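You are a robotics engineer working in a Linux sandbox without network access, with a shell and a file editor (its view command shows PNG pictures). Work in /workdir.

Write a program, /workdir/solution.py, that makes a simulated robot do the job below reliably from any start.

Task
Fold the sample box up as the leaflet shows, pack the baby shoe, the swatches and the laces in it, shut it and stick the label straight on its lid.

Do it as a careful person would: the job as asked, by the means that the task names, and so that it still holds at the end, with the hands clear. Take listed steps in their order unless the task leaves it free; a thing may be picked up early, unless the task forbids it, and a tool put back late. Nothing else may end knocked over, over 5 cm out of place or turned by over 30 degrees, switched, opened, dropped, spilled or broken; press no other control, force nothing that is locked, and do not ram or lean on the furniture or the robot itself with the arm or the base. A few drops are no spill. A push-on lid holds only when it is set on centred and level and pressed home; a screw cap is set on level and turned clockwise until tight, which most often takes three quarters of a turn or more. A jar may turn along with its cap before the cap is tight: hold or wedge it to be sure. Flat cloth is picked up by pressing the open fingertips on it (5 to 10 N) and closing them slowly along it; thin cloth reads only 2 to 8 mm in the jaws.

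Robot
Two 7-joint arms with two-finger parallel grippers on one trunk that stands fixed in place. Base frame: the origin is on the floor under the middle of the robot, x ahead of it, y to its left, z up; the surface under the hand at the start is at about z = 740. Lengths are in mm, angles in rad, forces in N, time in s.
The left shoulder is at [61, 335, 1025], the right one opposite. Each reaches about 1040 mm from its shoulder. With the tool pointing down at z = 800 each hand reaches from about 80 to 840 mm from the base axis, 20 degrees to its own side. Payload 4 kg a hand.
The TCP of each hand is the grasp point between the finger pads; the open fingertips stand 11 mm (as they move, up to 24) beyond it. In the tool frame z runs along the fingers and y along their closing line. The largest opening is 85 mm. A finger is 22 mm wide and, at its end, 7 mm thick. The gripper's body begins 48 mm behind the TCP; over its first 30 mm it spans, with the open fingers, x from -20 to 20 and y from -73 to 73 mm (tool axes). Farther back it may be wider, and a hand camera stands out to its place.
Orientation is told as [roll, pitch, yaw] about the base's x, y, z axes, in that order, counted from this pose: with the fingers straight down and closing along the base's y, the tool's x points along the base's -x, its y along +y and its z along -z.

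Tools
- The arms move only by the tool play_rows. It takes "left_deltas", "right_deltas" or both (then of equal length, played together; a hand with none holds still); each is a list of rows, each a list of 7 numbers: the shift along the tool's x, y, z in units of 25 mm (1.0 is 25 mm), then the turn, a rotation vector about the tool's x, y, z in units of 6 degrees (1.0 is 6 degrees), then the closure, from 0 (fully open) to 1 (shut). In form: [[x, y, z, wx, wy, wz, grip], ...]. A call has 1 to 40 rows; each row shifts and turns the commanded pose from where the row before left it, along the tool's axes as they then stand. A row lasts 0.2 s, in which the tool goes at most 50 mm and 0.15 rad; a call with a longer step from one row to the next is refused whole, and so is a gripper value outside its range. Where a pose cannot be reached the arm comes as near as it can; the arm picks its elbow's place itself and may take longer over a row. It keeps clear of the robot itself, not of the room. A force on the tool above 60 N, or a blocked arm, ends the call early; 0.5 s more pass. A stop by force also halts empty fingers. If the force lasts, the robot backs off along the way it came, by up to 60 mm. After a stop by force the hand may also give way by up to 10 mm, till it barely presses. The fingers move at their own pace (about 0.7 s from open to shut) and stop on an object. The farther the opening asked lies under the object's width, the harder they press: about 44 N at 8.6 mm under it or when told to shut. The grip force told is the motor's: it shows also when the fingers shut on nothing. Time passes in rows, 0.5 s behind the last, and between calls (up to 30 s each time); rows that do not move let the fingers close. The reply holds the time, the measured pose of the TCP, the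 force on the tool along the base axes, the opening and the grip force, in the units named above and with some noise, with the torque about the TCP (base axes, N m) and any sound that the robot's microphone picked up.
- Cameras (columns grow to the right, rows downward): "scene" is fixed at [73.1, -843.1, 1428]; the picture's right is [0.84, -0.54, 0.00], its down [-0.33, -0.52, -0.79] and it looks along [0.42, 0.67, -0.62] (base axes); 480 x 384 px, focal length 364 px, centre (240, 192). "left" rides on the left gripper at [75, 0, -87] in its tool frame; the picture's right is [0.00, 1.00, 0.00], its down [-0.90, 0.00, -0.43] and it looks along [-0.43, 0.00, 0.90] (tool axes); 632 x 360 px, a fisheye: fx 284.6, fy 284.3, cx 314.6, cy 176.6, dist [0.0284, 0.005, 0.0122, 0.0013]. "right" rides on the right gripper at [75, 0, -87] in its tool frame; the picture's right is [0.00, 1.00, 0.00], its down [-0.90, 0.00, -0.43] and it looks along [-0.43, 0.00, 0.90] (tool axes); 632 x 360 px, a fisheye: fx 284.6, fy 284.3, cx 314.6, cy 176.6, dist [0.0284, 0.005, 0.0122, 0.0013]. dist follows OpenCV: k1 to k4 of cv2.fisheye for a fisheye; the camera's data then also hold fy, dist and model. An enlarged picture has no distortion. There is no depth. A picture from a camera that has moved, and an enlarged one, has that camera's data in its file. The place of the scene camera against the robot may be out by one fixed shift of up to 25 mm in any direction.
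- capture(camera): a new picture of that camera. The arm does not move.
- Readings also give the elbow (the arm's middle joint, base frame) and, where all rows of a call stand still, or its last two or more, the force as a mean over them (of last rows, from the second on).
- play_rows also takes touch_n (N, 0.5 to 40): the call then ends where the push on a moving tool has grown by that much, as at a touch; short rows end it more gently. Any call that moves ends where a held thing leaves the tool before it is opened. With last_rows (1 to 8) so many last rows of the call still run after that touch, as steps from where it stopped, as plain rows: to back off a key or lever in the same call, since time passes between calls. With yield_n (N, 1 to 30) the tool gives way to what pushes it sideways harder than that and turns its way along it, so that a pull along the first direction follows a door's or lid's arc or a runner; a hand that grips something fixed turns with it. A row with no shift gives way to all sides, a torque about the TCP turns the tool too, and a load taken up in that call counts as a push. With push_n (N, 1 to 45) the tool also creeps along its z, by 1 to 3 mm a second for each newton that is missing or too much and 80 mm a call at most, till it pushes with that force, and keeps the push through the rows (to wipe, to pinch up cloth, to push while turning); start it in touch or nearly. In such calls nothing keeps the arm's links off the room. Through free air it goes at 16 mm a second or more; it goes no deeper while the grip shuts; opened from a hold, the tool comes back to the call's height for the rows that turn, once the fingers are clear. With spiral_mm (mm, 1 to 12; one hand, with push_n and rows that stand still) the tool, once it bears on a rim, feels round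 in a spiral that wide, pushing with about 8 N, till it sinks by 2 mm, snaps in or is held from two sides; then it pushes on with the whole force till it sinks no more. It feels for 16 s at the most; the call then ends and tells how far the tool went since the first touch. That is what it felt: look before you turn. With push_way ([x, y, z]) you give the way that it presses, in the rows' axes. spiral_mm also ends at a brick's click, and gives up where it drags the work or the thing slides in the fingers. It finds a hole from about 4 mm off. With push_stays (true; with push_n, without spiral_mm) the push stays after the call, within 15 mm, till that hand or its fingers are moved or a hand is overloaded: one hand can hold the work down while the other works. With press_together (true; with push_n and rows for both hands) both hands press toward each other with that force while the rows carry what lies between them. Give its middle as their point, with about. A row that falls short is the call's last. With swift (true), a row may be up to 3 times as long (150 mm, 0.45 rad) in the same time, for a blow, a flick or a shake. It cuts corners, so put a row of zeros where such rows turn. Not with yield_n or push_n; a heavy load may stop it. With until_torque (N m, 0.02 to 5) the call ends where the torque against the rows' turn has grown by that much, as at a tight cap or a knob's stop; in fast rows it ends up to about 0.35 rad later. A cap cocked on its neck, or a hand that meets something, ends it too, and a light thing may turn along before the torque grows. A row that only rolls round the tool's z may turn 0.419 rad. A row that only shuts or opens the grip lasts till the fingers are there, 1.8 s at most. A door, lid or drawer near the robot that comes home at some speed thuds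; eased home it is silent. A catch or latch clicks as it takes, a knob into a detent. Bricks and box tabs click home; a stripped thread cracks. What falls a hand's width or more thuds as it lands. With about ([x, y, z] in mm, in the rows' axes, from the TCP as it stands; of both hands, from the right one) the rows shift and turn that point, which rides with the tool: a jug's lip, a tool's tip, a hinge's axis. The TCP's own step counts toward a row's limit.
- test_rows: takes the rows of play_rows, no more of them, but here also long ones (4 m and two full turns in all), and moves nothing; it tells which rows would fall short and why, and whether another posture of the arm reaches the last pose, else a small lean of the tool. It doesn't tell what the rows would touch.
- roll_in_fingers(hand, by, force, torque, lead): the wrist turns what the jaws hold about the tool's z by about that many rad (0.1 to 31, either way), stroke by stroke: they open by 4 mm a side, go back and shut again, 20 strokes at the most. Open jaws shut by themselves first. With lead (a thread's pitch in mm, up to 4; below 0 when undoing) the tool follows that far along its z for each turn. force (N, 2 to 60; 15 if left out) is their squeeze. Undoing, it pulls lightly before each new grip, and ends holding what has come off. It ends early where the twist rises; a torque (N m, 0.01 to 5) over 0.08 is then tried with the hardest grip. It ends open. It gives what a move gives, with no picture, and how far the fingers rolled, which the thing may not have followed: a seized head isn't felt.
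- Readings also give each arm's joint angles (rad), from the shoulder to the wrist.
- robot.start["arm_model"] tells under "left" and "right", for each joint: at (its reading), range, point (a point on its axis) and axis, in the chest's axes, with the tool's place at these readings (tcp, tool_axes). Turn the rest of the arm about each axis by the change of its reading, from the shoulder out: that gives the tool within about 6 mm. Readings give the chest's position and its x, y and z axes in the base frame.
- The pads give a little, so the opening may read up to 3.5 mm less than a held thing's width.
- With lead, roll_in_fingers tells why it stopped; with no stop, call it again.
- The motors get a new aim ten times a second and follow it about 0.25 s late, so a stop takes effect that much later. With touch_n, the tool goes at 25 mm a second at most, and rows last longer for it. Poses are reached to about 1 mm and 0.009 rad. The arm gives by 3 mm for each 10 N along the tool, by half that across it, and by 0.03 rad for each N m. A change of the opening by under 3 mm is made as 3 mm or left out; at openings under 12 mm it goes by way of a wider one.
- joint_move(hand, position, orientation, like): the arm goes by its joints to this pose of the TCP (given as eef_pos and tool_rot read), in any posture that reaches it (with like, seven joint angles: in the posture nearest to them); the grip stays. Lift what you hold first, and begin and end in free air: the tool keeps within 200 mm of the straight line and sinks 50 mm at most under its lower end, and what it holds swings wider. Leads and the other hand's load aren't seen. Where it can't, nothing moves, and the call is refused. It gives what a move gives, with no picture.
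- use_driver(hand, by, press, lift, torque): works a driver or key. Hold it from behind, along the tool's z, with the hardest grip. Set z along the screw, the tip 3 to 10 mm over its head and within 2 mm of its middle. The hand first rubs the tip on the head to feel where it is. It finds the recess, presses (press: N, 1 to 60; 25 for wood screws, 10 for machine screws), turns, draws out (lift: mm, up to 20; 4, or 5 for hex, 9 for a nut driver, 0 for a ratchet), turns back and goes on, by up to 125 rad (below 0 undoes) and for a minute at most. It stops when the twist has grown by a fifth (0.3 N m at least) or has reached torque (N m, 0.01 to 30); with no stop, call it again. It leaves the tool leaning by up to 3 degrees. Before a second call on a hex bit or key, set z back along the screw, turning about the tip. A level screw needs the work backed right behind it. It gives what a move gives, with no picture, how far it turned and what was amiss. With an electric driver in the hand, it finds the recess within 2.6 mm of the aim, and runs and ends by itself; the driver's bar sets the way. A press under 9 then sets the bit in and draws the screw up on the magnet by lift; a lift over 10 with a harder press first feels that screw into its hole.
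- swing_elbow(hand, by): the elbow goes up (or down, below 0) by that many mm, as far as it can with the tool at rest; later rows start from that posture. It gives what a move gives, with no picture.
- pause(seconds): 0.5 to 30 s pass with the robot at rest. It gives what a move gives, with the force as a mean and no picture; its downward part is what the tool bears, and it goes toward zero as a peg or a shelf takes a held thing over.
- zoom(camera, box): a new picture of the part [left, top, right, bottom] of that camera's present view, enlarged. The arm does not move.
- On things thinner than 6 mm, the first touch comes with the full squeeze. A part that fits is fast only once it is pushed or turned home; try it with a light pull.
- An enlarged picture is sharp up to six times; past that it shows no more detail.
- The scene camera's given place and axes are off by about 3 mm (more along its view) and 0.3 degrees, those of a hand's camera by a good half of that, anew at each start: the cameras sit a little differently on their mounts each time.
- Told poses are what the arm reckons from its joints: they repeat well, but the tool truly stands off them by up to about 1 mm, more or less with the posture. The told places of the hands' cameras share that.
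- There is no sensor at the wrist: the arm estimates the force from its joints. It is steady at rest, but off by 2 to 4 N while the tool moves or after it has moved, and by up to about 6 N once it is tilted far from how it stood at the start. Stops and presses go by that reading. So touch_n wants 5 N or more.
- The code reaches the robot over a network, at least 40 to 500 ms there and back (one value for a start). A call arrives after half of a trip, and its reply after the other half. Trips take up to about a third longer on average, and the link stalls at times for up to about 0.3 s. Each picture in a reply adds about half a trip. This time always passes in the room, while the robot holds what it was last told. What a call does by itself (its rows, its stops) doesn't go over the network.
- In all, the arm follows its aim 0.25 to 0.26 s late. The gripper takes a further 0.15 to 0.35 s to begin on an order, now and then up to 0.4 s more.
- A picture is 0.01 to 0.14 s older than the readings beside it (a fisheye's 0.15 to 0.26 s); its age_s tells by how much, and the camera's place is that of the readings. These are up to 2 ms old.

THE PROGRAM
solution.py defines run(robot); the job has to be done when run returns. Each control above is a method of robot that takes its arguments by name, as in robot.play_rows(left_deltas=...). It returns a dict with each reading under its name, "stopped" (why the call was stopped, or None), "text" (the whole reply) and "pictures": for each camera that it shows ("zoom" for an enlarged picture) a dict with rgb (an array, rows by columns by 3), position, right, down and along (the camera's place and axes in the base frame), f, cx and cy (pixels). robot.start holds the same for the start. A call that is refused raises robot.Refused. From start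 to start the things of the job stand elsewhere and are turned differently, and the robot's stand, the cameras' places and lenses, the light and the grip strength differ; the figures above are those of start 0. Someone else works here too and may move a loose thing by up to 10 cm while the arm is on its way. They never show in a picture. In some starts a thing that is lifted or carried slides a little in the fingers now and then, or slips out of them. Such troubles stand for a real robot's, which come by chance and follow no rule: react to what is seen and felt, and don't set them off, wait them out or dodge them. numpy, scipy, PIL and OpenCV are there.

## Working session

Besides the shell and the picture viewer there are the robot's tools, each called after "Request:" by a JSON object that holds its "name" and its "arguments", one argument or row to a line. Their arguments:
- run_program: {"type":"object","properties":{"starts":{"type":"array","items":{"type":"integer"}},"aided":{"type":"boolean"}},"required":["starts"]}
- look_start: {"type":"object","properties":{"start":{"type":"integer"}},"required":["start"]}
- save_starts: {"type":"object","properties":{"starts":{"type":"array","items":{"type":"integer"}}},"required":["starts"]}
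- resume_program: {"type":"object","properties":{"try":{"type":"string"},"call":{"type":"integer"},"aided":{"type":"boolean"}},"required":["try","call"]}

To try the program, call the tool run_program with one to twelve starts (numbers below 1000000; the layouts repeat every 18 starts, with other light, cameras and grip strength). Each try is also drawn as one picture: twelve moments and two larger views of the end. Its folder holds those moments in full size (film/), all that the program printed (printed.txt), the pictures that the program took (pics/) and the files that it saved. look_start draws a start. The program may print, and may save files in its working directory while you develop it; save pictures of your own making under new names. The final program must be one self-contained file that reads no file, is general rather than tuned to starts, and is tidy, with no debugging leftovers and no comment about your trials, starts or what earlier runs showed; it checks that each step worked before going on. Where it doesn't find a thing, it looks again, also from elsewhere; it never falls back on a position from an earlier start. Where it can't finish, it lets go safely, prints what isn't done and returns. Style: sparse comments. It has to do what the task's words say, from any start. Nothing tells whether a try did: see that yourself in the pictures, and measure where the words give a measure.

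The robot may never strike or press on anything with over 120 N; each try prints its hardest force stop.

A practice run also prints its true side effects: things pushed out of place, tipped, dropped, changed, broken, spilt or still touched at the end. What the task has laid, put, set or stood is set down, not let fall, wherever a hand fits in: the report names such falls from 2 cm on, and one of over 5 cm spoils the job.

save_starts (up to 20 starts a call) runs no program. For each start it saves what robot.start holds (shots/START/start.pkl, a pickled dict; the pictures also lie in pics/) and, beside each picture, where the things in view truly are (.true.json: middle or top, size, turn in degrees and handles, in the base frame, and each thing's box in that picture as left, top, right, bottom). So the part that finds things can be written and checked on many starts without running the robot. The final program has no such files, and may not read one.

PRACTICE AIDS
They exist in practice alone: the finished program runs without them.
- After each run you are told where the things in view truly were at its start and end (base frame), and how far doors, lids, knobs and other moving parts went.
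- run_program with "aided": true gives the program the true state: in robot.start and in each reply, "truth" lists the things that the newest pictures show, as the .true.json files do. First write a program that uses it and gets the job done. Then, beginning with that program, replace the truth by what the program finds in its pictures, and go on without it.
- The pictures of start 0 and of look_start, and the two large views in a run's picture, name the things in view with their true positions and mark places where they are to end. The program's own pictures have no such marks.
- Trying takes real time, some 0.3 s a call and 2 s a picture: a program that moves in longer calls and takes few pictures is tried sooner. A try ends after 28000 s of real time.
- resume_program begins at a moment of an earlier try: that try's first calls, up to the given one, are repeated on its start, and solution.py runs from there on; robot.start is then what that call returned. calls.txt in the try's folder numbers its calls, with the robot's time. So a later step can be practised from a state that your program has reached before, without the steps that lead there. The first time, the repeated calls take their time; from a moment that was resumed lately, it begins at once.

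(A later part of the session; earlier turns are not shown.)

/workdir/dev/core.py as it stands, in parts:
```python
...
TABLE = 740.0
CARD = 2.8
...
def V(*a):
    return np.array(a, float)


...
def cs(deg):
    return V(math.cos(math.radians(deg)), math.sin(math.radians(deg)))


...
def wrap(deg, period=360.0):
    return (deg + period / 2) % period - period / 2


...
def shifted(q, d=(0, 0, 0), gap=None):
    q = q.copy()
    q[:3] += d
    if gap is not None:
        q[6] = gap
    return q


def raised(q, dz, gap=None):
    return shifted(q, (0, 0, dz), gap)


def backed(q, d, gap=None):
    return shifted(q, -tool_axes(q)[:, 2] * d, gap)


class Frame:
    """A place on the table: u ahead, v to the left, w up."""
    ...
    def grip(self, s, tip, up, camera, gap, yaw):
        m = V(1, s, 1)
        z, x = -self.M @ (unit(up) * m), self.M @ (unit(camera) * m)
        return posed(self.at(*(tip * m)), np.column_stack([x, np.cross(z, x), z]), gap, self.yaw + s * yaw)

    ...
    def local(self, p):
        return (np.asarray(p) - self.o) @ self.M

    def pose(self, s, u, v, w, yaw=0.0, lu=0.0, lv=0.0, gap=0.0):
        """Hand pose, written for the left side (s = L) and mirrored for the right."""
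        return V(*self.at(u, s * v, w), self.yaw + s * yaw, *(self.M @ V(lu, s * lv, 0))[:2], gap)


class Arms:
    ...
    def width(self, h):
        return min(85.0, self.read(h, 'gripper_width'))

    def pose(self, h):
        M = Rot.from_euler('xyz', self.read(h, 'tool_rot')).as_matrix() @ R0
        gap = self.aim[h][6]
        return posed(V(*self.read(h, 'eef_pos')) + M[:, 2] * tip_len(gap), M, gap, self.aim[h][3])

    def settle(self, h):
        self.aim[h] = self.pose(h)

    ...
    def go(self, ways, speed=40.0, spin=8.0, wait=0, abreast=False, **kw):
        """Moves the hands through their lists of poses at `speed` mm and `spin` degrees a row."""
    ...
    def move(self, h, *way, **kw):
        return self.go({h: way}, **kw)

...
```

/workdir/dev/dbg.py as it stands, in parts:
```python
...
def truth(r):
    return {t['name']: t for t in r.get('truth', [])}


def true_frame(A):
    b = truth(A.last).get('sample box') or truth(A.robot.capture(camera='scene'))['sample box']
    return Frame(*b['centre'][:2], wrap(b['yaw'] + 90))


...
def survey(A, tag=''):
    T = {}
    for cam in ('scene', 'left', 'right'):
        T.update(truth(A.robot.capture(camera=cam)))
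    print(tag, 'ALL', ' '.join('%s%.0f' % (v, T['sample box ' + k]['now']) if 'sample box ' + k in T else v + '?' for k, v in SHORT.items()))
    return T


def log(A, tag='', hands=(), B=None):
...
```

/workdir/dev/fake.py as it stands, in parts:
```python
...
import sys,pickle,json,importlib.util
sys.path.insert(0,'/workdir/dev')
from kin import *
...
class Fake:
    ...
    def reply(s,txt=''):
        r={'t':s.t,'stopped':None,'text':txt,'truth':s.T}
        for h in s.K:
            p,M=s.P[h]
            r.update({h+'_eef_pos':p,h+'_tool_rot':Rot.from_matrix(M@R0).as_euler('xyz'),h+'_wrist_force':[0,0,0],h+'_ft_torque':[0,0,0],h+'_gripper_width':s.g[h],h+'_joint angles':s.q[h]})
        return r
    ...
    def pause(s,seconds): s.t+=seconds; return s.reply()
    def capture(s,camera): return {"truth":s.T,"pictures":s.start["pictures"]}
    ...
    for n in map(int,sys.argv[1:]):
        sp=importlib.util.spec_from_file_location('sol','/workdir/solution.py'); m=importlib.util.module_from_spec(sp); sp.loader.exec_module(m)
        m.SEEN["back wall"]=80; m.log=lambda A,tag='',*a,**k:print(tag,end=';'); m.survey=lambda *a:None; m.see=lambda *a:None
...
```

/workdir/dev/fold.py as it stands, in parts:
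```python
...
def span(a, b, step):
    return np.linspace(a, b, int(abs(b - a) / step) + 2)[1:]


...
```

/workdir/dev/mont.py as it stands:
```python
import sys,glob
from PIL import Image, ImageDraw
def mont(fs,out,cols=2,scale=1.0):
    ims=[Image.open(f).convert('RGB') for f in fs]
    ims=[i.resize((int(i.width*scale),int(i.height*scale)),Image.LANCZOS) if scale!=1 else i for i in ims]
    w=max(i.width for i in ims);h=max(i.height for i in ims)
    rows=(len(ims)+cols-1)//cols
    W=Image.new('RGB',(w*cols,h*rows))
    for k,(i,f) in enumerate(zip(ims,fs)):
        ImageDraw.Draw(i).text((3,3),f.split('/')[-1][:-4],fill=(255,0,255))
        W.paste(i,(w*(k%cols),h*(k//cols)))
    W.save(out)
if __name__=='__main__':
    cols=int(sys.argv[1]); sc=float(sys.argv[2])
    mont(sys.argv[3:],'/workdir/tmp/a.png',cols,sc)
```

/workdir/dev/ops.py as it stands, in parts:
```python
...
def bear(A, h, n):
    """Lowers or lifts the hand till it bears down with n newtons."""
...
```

Request:
{"name": "resume_program", "arguments": {
  "try": "030_start1",
  "call": 30,
  "aided": true
}}

```text
start 1: the program ran to its end; ended at 69 s after 38 calls; force stops 0; side effects: size label feed is still touched; size label is still touched; picture: runs/031_start1/film.png
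truly, at the start (base frame, mm): sample box middle [467.0, 71.0, 741.0], turned -92.0 degrees; baby shoe middle [435.0, -240.0, 762.0], turned 10.0 degrees; sample box inside top [471.0, 71.0, 743.0], turned -92.0 degrees; swatches middle [554.0, -245.0, 748.0], turned -8.0 degrees; laces middle [346.0, 261.0, 749.0], turned 169.0 degrees; label middle [607.0, 314.0, 815.0], turned -95.0 degrees; sample box right inner wall middle [459.0, -131.0, 741.0], turned to 0.0 degrees (shut 90.0, open 0.0); sample box right wall top middle [461.0, -94.0, 741.0], turned to 0.0 degrees (shut 90.0, open 0.0); sample box right outer wall middle [462.0, -57.0, 741.0], turned to 0.0 degrees (shut 90.0, open 0.0); sample box right back ear middle [559.0, -51.0, 741.0], turned to 0.0 degrees (shut 90.0, open 0.0); sample box left inner wall middle [474.0, 272.0, 741.0], turned to 0.0 degrees (shut 90.0, open 0.0); sample box left wall top middle [473.0, 235.0, 741.0], turned to 0.0 degrees (shut 90.0, open 0.0); sample box left outer wall middle [472.0, 198.0, 741.0], turned to 0.0 degrees (shut 90.0, open 0.0); sample box right lid wing middle [658.0, -44.0, 741.0], turned to 0.0 degrees (shut 90.0, open 0.0); sample box right front ear middle [366.0, -44.0, 741.0], turned to -0.0 degrees (shut 90.0, open 0.0); label feeder middle [644.0, 311.0, 777.0], turned -95.0 degrees
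truly, at the end (base frame, mm): sample box middle [463.0, 75.0, 741.0], turned -91.0 degrees; baby shoe middle [435.0, -240.0, 762.0], turned 10.0 degrees; sample box inside top [467.0, 75.0, 743.0], turned -91.0 degrees; swatches middle [554.0, -245.0, 748.0], turned -8.0 degrees; laces middle [346.0, 261.0, 749.0], turned 169.0 degrees; label middle [619.0, 107.0, 764.0], turned -100.0 degrees; sample box left back ear middle [562.0, 191.0, 741.0], turned to 0.0 degrees (shut 90.0, open 0.0); sample box left lid wing middle [661.0, 178.0, 742.0], turned to 0.0 degrees (shut 90.0, open 0.0); sample box back wall middle [561.0, 73.0, 741.0], turned to -0.0 degrees (shut 90.0, open 0.0); sample box right back ear middle [557.0, -46.0, 742.0], turned to 0.0 degrees (shut 90.0, open 0.0); sample box right lid wing middle [656.0, -37.0, 742.0], turned to 0.0 degrees (shut 90.0, open 0.0); sample box left outer wall middle [466.0, 202.0, 742.0], turned to 0.0 degrees (shut 90.0, open 0.0); sample box lid middle [657.0, 70.0, 741.0], turned to 0.0 degrees (shut 90.0, open 0.0); sample box left wall top middle [467.0, 240.0, 742.0], turned to -0.0 degrees (shut 90.0, open 0.0); sample box left inner wall middle [467.0, 276.0, 742.0], turned to -0.0 degrees (shut 90.0, open 0.0); sample box right inner wall middle [458.0, -127.0, 741.0], turned to -0.0 degrees (shut 90.0, open 0.0)
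truly, parts that move: sample box right inner wall turns from 90 (shut) to 0 (open) degrees: 0 at the start, 0 to 0 on the way, -0 at the end; sample box right wall top turns from 90 (shut) to 0 (open) degrees: 0 at the start, 0 to 0 on the way, 0 at the end; sample box right outer wall turns from 90 (shut) to 0 (open) degrees: 0 at the start, 0 to 0 on the way, -0 at the end; sample box right back ear turns from 90 (shut) to 0 (open) degrees: 0 at the start, 0 to 0 on the way, 0 at the end; sample box left inner wall turns from 90 (shut) to 0 (open) degrees: 0 at the start, 0 to 0 on the way, -0 at the end; sample box left wall top turns from 90 (shut) to 0 (open) degrees: 0 at the start, 0 to 0 on the way, -0 at the end; sample box left outer wall turns from 90 (shut) to 0 (open) degrees: 0 at the start, 0 to 0 on the way, 0 at the end; sample box right lid wing turns from 90 (shut) to 0 (open) degrees: 0 at the start, 0 to 0 on the way, 0 at the end
(17, 0, 35, 90) ([-9, -4, 97], -96.0, 19, [815.0, 860.0]) t35 l[-23.4 39.3 111.4] d[0 -1 -1] f[0 0 -2] box467,71,741,-2/0
(15, 0, 50, 80) ([-10, -5, 105], -99.0, 33, [815.0, 875.0]) t37 l[-25.7 38.9 126.7] d[1 -1 -1] f[-0 -0 -1]
(10, 0, 60, 40) ([-7, -4, 110], -104.0, 50, [815.0, 885.0]) t40 l[-30.4 39.1 136.7] d[0 -1 -1] f[-1 0 0]
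(10, 0, 60, 0) ([2, -4, 123], -104.0, 23, [840.0, 886.0]) t42 l[-30.2 38.8 135.7] d[0 -1 -1] f[-0 -0 0]
over ([-7, -4, 126], -103.0, 47, [831.0, 902.0]) t49 l[-29.8 39.3 152.2] d[-0 -1 -2] f[-0 1 -1]
(-25, 90, 35) ([-3, -4, 66], -103.0, 47, [770.0, 841.0]) t52 l[-24.9 38.9 92.0] d[-0 -1 -2] f[-0 -0 1]
(-25, 70, 35) ([-3, -4, 46], -103.0, 47, [750.0, 822.0]) t54 l[-25.7 38.5 72.0] d[1 -0 -2] f[-1 -1 1]
(-27, 55, 35) ([-2, -5, 33], -101.0, 40, [743.0, 804.0]) t57 l[-27.6 38.1 57.0] d[1 -0 -2] f[-1 -0 1]
(-31, 40, 35) ([-2, -5, 25], -99.0, 25, [743.0, 787.0]) t59 l[-31.9 38.3 41.7] d[1 -0 -2] f[-0 -0 -0]
(-35, 25, 35) ([-3, -5, 19], -98.0, 15, [743.0, 775.0]) t61 l[-34.3 38.6 29.6] d[-1 -1 -5] f[-0 -1 6]
open ([-6, -6, 17], -98.0, 10, [743.0, 770.0]) t64 l[-34.1 37.5 30.1] d[-1 0 -5] f[0 -2 7] w12 box465,72,742,-2/0
back ([-17, -1, 17], -99.0, 10, [743.0, 770.0]) t66 l[-44.7 43.5 30.9] d[3 7 -1] f[3 -10 -0] w12 box463,75,742,-1/0
away ([-43, 41, 24], -100.0, 21, [743.0, 786.0]) t69 l[-69.0 85.5 46.5] d[3 6 -0] f[-2 -9 -2] w12 box463,75,741,-1/0
```

```bash
cd /workdir; python3 dev/mont.py 4 0.6 $(ls runs/031_start1/pics/*zoom.png | tail -12)
```

```text
(no output)
```

View /workdir/tmp/a.png

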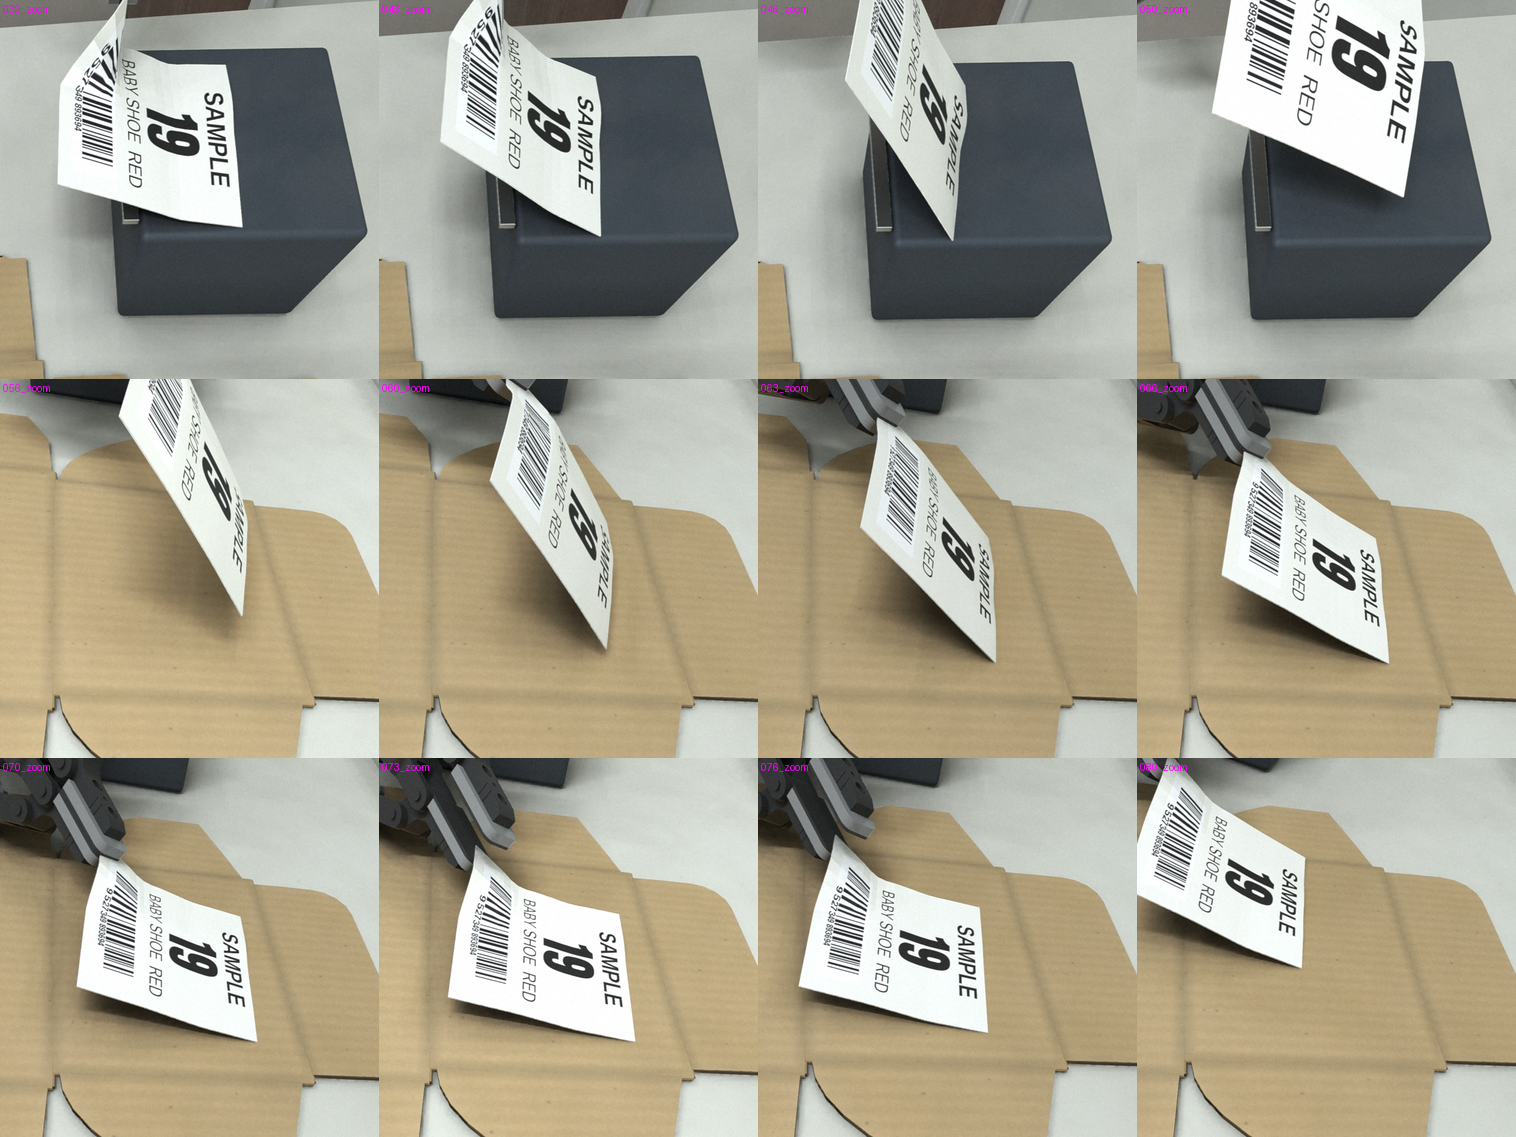

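```bash
cd /workdir; cat > dev/pack.py <<'EOF'


# ---------------------------------------------------------------- packing
def upright(p, w, yaw, gap):
    return V(p[0], p[1], TABLE + w, yaw, 0, 0, gap)


def lane(B, h, yaw, gap):
    return B.pose(h, -20, 250, 140, yaw, gap=gap)


def pick(A, B, h, p, along, w, gap, middle):
    yaw = h * middle + wrap(along - h * middle, 180)
    at = upright(p, w, yaw, gap)
    A.move(h, raised(at, 140 - w), raised(at, 50), speed=45)
    A.settle(h)
    A.move(h, at, speed=20)
    A.move(h, shifted(at, gap=0), wait=3)
    log(A, 'gripped', [h])
    A.move(h, raised(A.aim[h], 140 - w), speed=25)
    log(A, 'lifted', [h])


def stow(A, B, h, yaw, v, w, u0, u1, lean):
    gap = A.width(h) + 9
    P = lambda u, dw, gap=0.0: B.pose(h, u, v, CARD + w + dw, yaw, lean, 0, gap)
    A.move(h, lane(B, h, yaw, 0), P(u0, 110), P(u0, 75))
    A.move(h, P(u0, 12), speed=15)
    A.move(h, P(u0, 1.5), P(u1, 1.5), P(u1, 0), speed=6)
    log(A, 'down', [h], B)
    A.move(h, P(u1, 0, min(gap, 85)), wait=2)
    A.move(h, P(u1, 110, min(gap, 85)), speed=20)
    log(A, 'out', [h], B)


# ---------------------------------------------------------------- shutting
def lid_axes(bend):
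    c, s = cs(bend)
    return V(-s, 0, c), V(-c, 0, -s)


def wing_grip(B, s, bend, out, ahead, gap, station=96.0):
    """Jaws across the lid from its side; `out` and `ahead` place the front fingertip from the wing's crease."""
    (e, n), v = lid_axes(bend), V(0, 1, 0)
    c, sn = cs(78)
    tip = V(64, 82 + out, 69.7) + station * e + (ahead - gap / 2) * n
    return B.grip(s, tip, c * e + sn * v, sn * e - c * v, gap, 90)


def fold_wing(A, B, s):
    A.move(s, wing_grip(B, s, 0, 85, 0, 44), wing_grip(B, s, 0, 85, -26, 44), wing_grip(B, s, 0, 36, -24, 44), speed=25)
    way = [wing_grip(B, s, 0, *p, 44) for p in ((36, 0), (28, 18), (14, 29), (0, 33), (-13, 30), (-23, 23))]
    A.move(s, *way[:4], speed=12)
    log(A, 'wing 90', [s, -s], B)
    A.move(s, *way[4:], speed=12)
    log(A, 'wing 135', [s, -s], B)
    A.move(s, wing_grip(B, s, 0, -22, 12, 22), wing_grip(B, s, 0, -20, 1, 0), speed=6, wait=6)
    log(A, 'wing flat', [s, -s], B)


def tuck_pose(B, bend, fold, t=34.0, extra=0.0):
    (e, n), (d, inward) = lid_axes(bend), lid_axes(bend + fold)
    lean = -np.interp(bend + fold, (100, 170), (0, 14))
    x = lid_axes(90 - lean)[0]
    tip = V(64, 0, 69.7) + 123.7 * e + t * d - (1.4 + 10 * abs(inward @ x) - extra) * inward
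    return B.pose(L, *tip, 0, lean, 8)
EOF
cat > dev/r2.py <<'EOF'


def things(A):
    T = {}
    for cam in ('scene', 'left', 'right'):
        T.update(truth(A.robot.capture(camera=cam)))
    return T


def where(A, B, tag):
    T = things(A)
    print(tag, ' '.join('%s%s/%d/%d' % (n, np.round(B.local(T[n]['centre'])).astype(int).tolist(), T[n]['yaw'], T[n].get('tilt', -1)) for n in ('sample box', 'baby shoe', 'swatches', 'laces') if n in T))
    return T


def run(robot):
    A = Arms(robot)
    B = true_frame(A)
    A.move(L, B.pose(L, 28, 90, 140, 0, 0, 0, 30), lane(B, L, 90, 85))
    A.move(R, raised(A.aim[R], 0, 30), wait=2)
    A.move(R, B.pose(R, -10, 90, 140, gap=30), lane(B, R, 90, 70))
    T = things(A)
    shoe, sw, la = T['baby shoe'], T['swatches'], T['laces']
    toe = cs(shoe['yaw'] + 90)
    pick(A, B, R, V(*shoe['centre'][:2]) - 18 * toe, shoe['yaw'] + 90, 18, 70, 70)
    B = true_frame(A)
    side = np.sign(cs(A.aim[R][3]) @ toe)
    stow(A, B, R, 90, -18 * side, 18, 2, 2, 0)
    where(A, B, 'shoe')
    A.move(R, lane(B, R, 90, 85))
    pick(A, B, L, la['centre'], la['yaw'] - 90, 3, 85, 70)
    B = true_frame(A)
    stow(A, B, L, 0, 0, 3, -41, 2, 6)
    where(A, B, 'laces')
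    A.move(L, lane(B, L, 90, 85))
    pick(A, B, R, sw['centre'], sw['yaw'], 3, 85, 70)
    B = true_frame(A)
    stow(A, B, R, 0, 0, 3, -36, -29, 4)
    where(A, B, 'swatches')
    A.move(R, lane(B, R, 90, 85))
    T = survey(A, 'packed')
    B = true_frame(A)
    b = T.get('sample box lid', {}).get('now', -24)
    A.go({R: [wing_grip(B, R, b, 100, 35, 70)], L: [wing_grip(B, L, 0, 100, 22, 44)]})
    A.move(R, wing_grip(B, R, b, -20, 35, 70), speed=25)
    A.move(R, wing_grip(B, R, b, -20, 0, 0), wait=3)
    log(A, 'lid', [R], B)
    A.move(R, *(wing_grip(B, R, a, -20, 0, 0) for a in span(b, 0, 10)), speed=15)
    bear(A, R, 8)
    log(A, 'upright', [R], B)
    fold_wing(A, B, L)
    A.move(R, wing_grip(B, R, 0, -20, 22, 44), wait=2)
    fold_wing(A, B, R)
    survey(A, 'wings')
    A.move(L, wing_grip(B, L, 0, -20, 22, 44), wait=2)
    A.move(L, wing_grip(B, L, 0, 70, 22, 44), speed=15)
    survey(A, 'left free')
    hold = lambda a, gap=0: raised(wing_grip(B, R, a, -20, 1 + gap / 2, gap), -3)
    A.go({R: [hold(a) for a in (0, 14, 28)], L: [B.pose(L, 40, 200, 290, 45, 0, 30), raised(tuck_pose(B, 28, 0, extra=-15), 70)]}, speed=30)
    A.move(L, tuck_pose(B, 28, 0, extra=-12))
    log(A, 'at tuck', [L, R], B)
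    for f0, f1 in ((0, 60), (60, 105)):
        A.move(L, *(tuck_pose(B, 28, f, extra=f / 25) for f in span(f0, f1, 15)), speed=12)
        log(A, 'tuck', [L, R], B)
    for b0, b1 in ((28, 45), (45, 58), (58, 66)):
        A.go({R: [hold(a) for a in span(b0, b1, 8)], L: [tuck_pose(B, a, 105, extra=5) for a in span(b0, b1, 8)]}, speed=8, abreast=True)
        log(A, 'lid %d' % b1, [L, R], B)
        survey(A)
    top = lambda a, d=0.0: B.pose(L, *(V(64, 0, 69.7) + 100 * lid_axes(a)[0] + V(0, 0, 1.6 + 10 * abs(cs(a)[0]) + d)), 0, 0, 8)
    off = tuck_pose(B, 66, 105, extra=-14)
    A.move(L, off, raised(off, 55), top(66, 25), top(66), speed=20)
    log(A, 'on lid', [L, R], B)
    A.move(R, hold(66, 12), wait=2)
    A.move(R, backed(A.aim[R], 70), speed=12)
    survey(A, 'right free')
    A.move(L, top(75), top(83), top(90, -4), speed=6, wait=4)
    log(A, 'shut', [L], B)
    survey(A, 'pressed')
    A.move(L, top(90, 25), speed=5)
    A.move(L, top(90, 100))
    A.pause(5)
    survey(A, 'end')
    where(A, B, 'end')
EOF
dev/mk.sh dev/core.py dev/cam.py dev/dbg.py dev/ops.py dev/fold.py dev/pack.py dev/r2.py
cat > dev/fk2.py <<'EOF'
import sys
sys.path.insert(0,'/workdir/dev')
from fake import *
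import warnings; warnings.simplefilter('ignore')
sp=importlib.util.spec_from_file_location('sol','/workdir/solution.py'); m=importlib.util.module_from_spec(sp); sp.loader.exec_module(m)
m.log=lambda A,tag='',*a,**k:print(tag,end=';'); m.survey=lambda *a:{}; m.see=lambda *a:None; m.where=lambda *a:None
f=Fake(12); B=Frame(458,4,0); m.true_frame=lambda A:B
A=m.Arms(f); A.go({L:[B.pose(L,28,90,40,0,0,20,30)],R:[B.pose(R,-10,90,48)]}); f.start=f.reply(); print('GO')
m.run(f); print(f.t)
EOF
cd dev; NEAR=20 python3 fk2.py
```

```text
GOTraceback (most recent call last):
  File "/workdir/dev/fk2.py", line 9, in <module>
    m.run(f); print(f.t)
    ~~~~~^^^
  File "/workdir/solution.py", line 646, in run
    T = things(A)
  File "/workdir/solution.py", line 630, in things
    T.update(truth(A.robot.capture(camera=cam)))
                   ~~~~~~~~~~~~~~~^^^^^^^^^^^^
  File "/workdir/dev/fake.py", line 45, in capture
    def capture(s,camera): return {"truth":s.T,"pictures":s.start["pictures"]}
                                                          ~~~~~~~^^^^^^^^^^^^
KeyError: 'pictures'
```

```bash
cd /workdir; ls; ls dev; wc -l dev/*.py; cat dev/core.py
```

```text
__pycache__
dev
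pics
runs
shots
solution.py
start0
tmp
aid.py
base.py
cam.py
core.py
dbg.py
e1.py
e10.py
e11.py
e12.py
e13.py
e2.py
e3.py
e4.py
e5.py
e6.py
e7.py
e8.py
e9.py
fake.py
fk2.py
fold.py
kin.py
land.py
lay.py
mk.sh
mont.py
ops.py
pack.py
r1.py
r2.py
tools.py
   25 dev/aid.py
  122 dev/base.py
   34 dev/cam.py
  196 dev/core.py
   65 dev/dbg.py
   30 dev/e1.py
   31 dev/e10.py
   78 dev/e11.py
   62 dev/e12.py
   48 dev/e13.py
   56 dev/e2.py
   32 dev/e3.py
   90 dev/e4.py
   94 dev/e5.py
   44 dev/e6.py
   30 dev/e7.py
   19 dev/e8.py
   17 dev/e9.py
   51 dev/fake.py
    9 dev/fk2.py
  184 dev/fold.py
   31 dev/kin.py
   21 dev/land.py
   31 dev/lay.py
   15 dev/mont.py
   79 dev/ops.py
   66 dev/pack.py
   23 dev/r1.py
   83 dev/r2.py
   23 dev/tools.py
 1689 total
import math

import cv2
import numpy as np
from scipy.spatial.transform import Rotation as Rot

R0 = np.diag([-1.0, 1.0, -1.0])
TABLE = 740.0
CARD = 2.8
L, R = 1, -1
NAME = {L: 'left', R: 'right'}


def V(*a):
    return np.array(a, float)


def unit(v):
    v = np.asarray(v, float)
    return v / np.linalg.norm(v)


def cs(deg):
    return V(math.cos(math.radians(deg)), math.sin(math.radians(deg)))


def turn(axis, deg):
    return cv2.Rodrigues(np.asarray(axis, float) * math.radians(deg))[0]


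def rz(deg):
    return turn((0, 0, 1), deg)


def rotvec(M):
    return Rot.from_matrix(M).as_rotvec()


def wrap(deg, period=360.0):
    return (deg + period / 2) % period - period / 2


# ---------------------------------------------------------------- arms
# A hand pose is [x, y, z, yaw, lean_x, lean_y, gap]: the point between the fingertips, the turn about the
# tool's axis, the way the wrist leans from the vertical (degrees) and the opening.

def tip_len(gap):
    return float(np.interp(gap, [0, 21, 42, 64, 85], [23.8, 23.5, 21.6, 17.6, 10.8]))


def tool_axes(q):
    return turn((-q[5], q[4], 0), 1) @ rz(q[3]) @ R0


def tcp(q):
    M = tool_axes(q)
    return q[:3] - M[:, 2] * tip_len(q[6]), M


def posed(tip, M, gap, near):
    """The hand pose with the tool axes M, its yaw counted nearest to `near`."""
    up = -M[:, 2]
    side = np.hypot(*up[:2])
    lean = up[:2] / max(side, 1e-9) * math.degrees(math.atan2(side, up[2]))
    flat = turn((-lean[1], lean[0], 0), -1) @ M @ R0
    return V(*tip, near + wrap(math.degrees(math.atan2(flat[1, 0], flat[0, 0])) - near), *lean, gap)


def shifted(q, d=(0, 0, 0), gap=None):
    q = q.copy()
    q[:3] += d
    if gap is not None:
        q[6] = gap
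    return q


def raised(q, dz, gap=None):
    return shifted(q, (0, 0, dz), gap)


def backed(q, d, gap=None):
    return shifted(q, -tool_axes(q)[:, 2] * d, gap)


class Frame:
    """A place on the table: u ahead, v to the left, w up."""

    def __init__(self, x, y, yaw):
        self.o, self.yaw, self.M = V(x, y, TABLE), yaw, rz(yaw)

    def tilted(self, lift, pitch):
        """The same frame lifted, with its far end raised about the front crease."""
        F = Frame(*self.o[:2], self.yaw)
        F.M = self.M @ turn((0, -1, 0), pitch)
        F.o = self.at(-64, 0, lift) + F.M @ V(64, 0, 0)
        return F

    def grip(self, s, tip, up, camera, gap, yaw):
        m = V(1, s, 1)
        z, x = -self.M @ (unit(up) * m), self.M @ (unit(camera) * m)
        return posed(self.at(*(tip * m)), np.column_stack([x, np.cross(z, x), z]), gap, self.yaw + s * yaw)

    def at(self, *p):
        return self.o + self.M @ V(*p)

    def local(self, p):
        return (np.asarray(p) - self.o) @ self.M

    def pose(self, s, u, v, w, yaw=0.0, lu=0.0, lv=0.0, gap=0.0):
        """Hand pose, written for the left side (s = L) and mirrored for the right."""
        return V(*self.at(u, s * v, w), self.yaw + s * yaw, *(self.M @ V(lu, s * lv, 0))[:2], gap)


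class Arms:
    def __init__(self, robot):
        self.robot = robot
        self.last = robot.start
        self.aim = {}
        for h in NAME:
            roll = math.degrees(self.read(h, 'joint angles')[6])
            self.aim[h] = V(0, 0, 0, h * (150 - roll), 0, 0, self.width(h) if self.width(h) > 4 else 0)
            self.settle(h)

    def read(self, h, key):
        return self.last[NAME[h] + '_' + key]

    def force(self, h):
        return V(*self.read(h, 'wrist_force'))

    def width(self, h):
        return min(85.0, self.read(h, 'gripper_width'))

    def pose(self, h):
        M = Rot.from_euler('xyz', self.read(h, 'tool_rot')).as_matrix() @ R0
        gap = self.aim[h][6]
        return posed(V(*self.read(h, 'eef_pos')) + M[:, 2] * tip_len(gap), M, gap, self.aim[h][3])

    def settle(self, h):
        self.aim[h] = self.pose(h)

    @staticmethod
    def steps(a, b, speed, spin):
        n = 1
        while True:
            ends = [tcp(a + (b - a) * i / n) for i in range(n + 1)]
            need = max(max(np.linalg.norm(q - p) / speed, math.degrees(np.linalg.norm(rotvec(M.T @ N))) / spin)
                       for (p, M), (q, N) in zip(ends, ends[1:]))
            if need <= 1.001:
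                return n
            n = max(n + 1, math.ceil(n * need - 0.01))

    def rows(self, h, way, counts):
        q, out = self.aim[h], []
        p, M = tcp(q)
        for goal, n in zip(way, counts):
            for i in range(1, n + 1):
                mid = q + (goal - q) * i / n
                p1, M1 = tcp(mid)
                row = [*(p1 - p) @ M / 25, *np.degrees(rotvec(M.T @ M1)) / 6, 1 - goal[6] / 85]
                out.append(([float(x) for x in row], mid))
                p, M = p1, M1
            q = goal
        return out

    def go(self, ways, speed=40.0, spin=8.0, wait=0, abreast=False, **kw):
        """Moves the hands through their lists of poses at `speed` mm and `spin` degrees a row."""
        counts = {h: [self.steps(a, b, speed, spin) for a, b in zip([self.aim[h], *way], way)] for h, way in ways.items()}
        if abreast:
            counts = dict.fromkeys(ways, np.max(list(counts.values()), 0))
        rows = {h: self.rows(h, way, counts[h]) for h, way in ways.items()}
        n = max(map(len, rows.values())) + wait
        for r in rows.values():
            r += [([0.0] * 6 + r[-1][0][6:], r[-1][1])] * (n - len(r))
        for i in range(0, n, 40):
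            self.last = self.robot.play_rows(**{NAME[h] + '_deltas': [x[0] for x in r[i:i + 40]] for h, r in rows.items()}, **kw)
            cut = bool(self.last['stopped']) or 'out of reach' in self.last['text']
            for h, r in rows.items():
                self.aim[h] = r[min(n, i + 40) - 1][1]
                if cut:
                    self.settle(h)
            if cut:
                return False
        return True

    def move(self, h, *way, **kw):
        return self.go({h: way}, **kw)

    def pause(self, seconds):
        self.last = self.robot.pause(seconds=seconds)

    def repose(self, h, q, like):
        p, M = tcp(q)
        self.last = self.robot.joint_move(hand=NAME[h], position=[float(x) for x in p], like=[math.radians(a) for a in like],
                                          orientation=[float(a) for a in Rot.from_matrix(M @ R0).as_euler('xyz')])
        self.aim[h] = shifted(q, gap=self.aim[h][6])
        self.settle(h)
```

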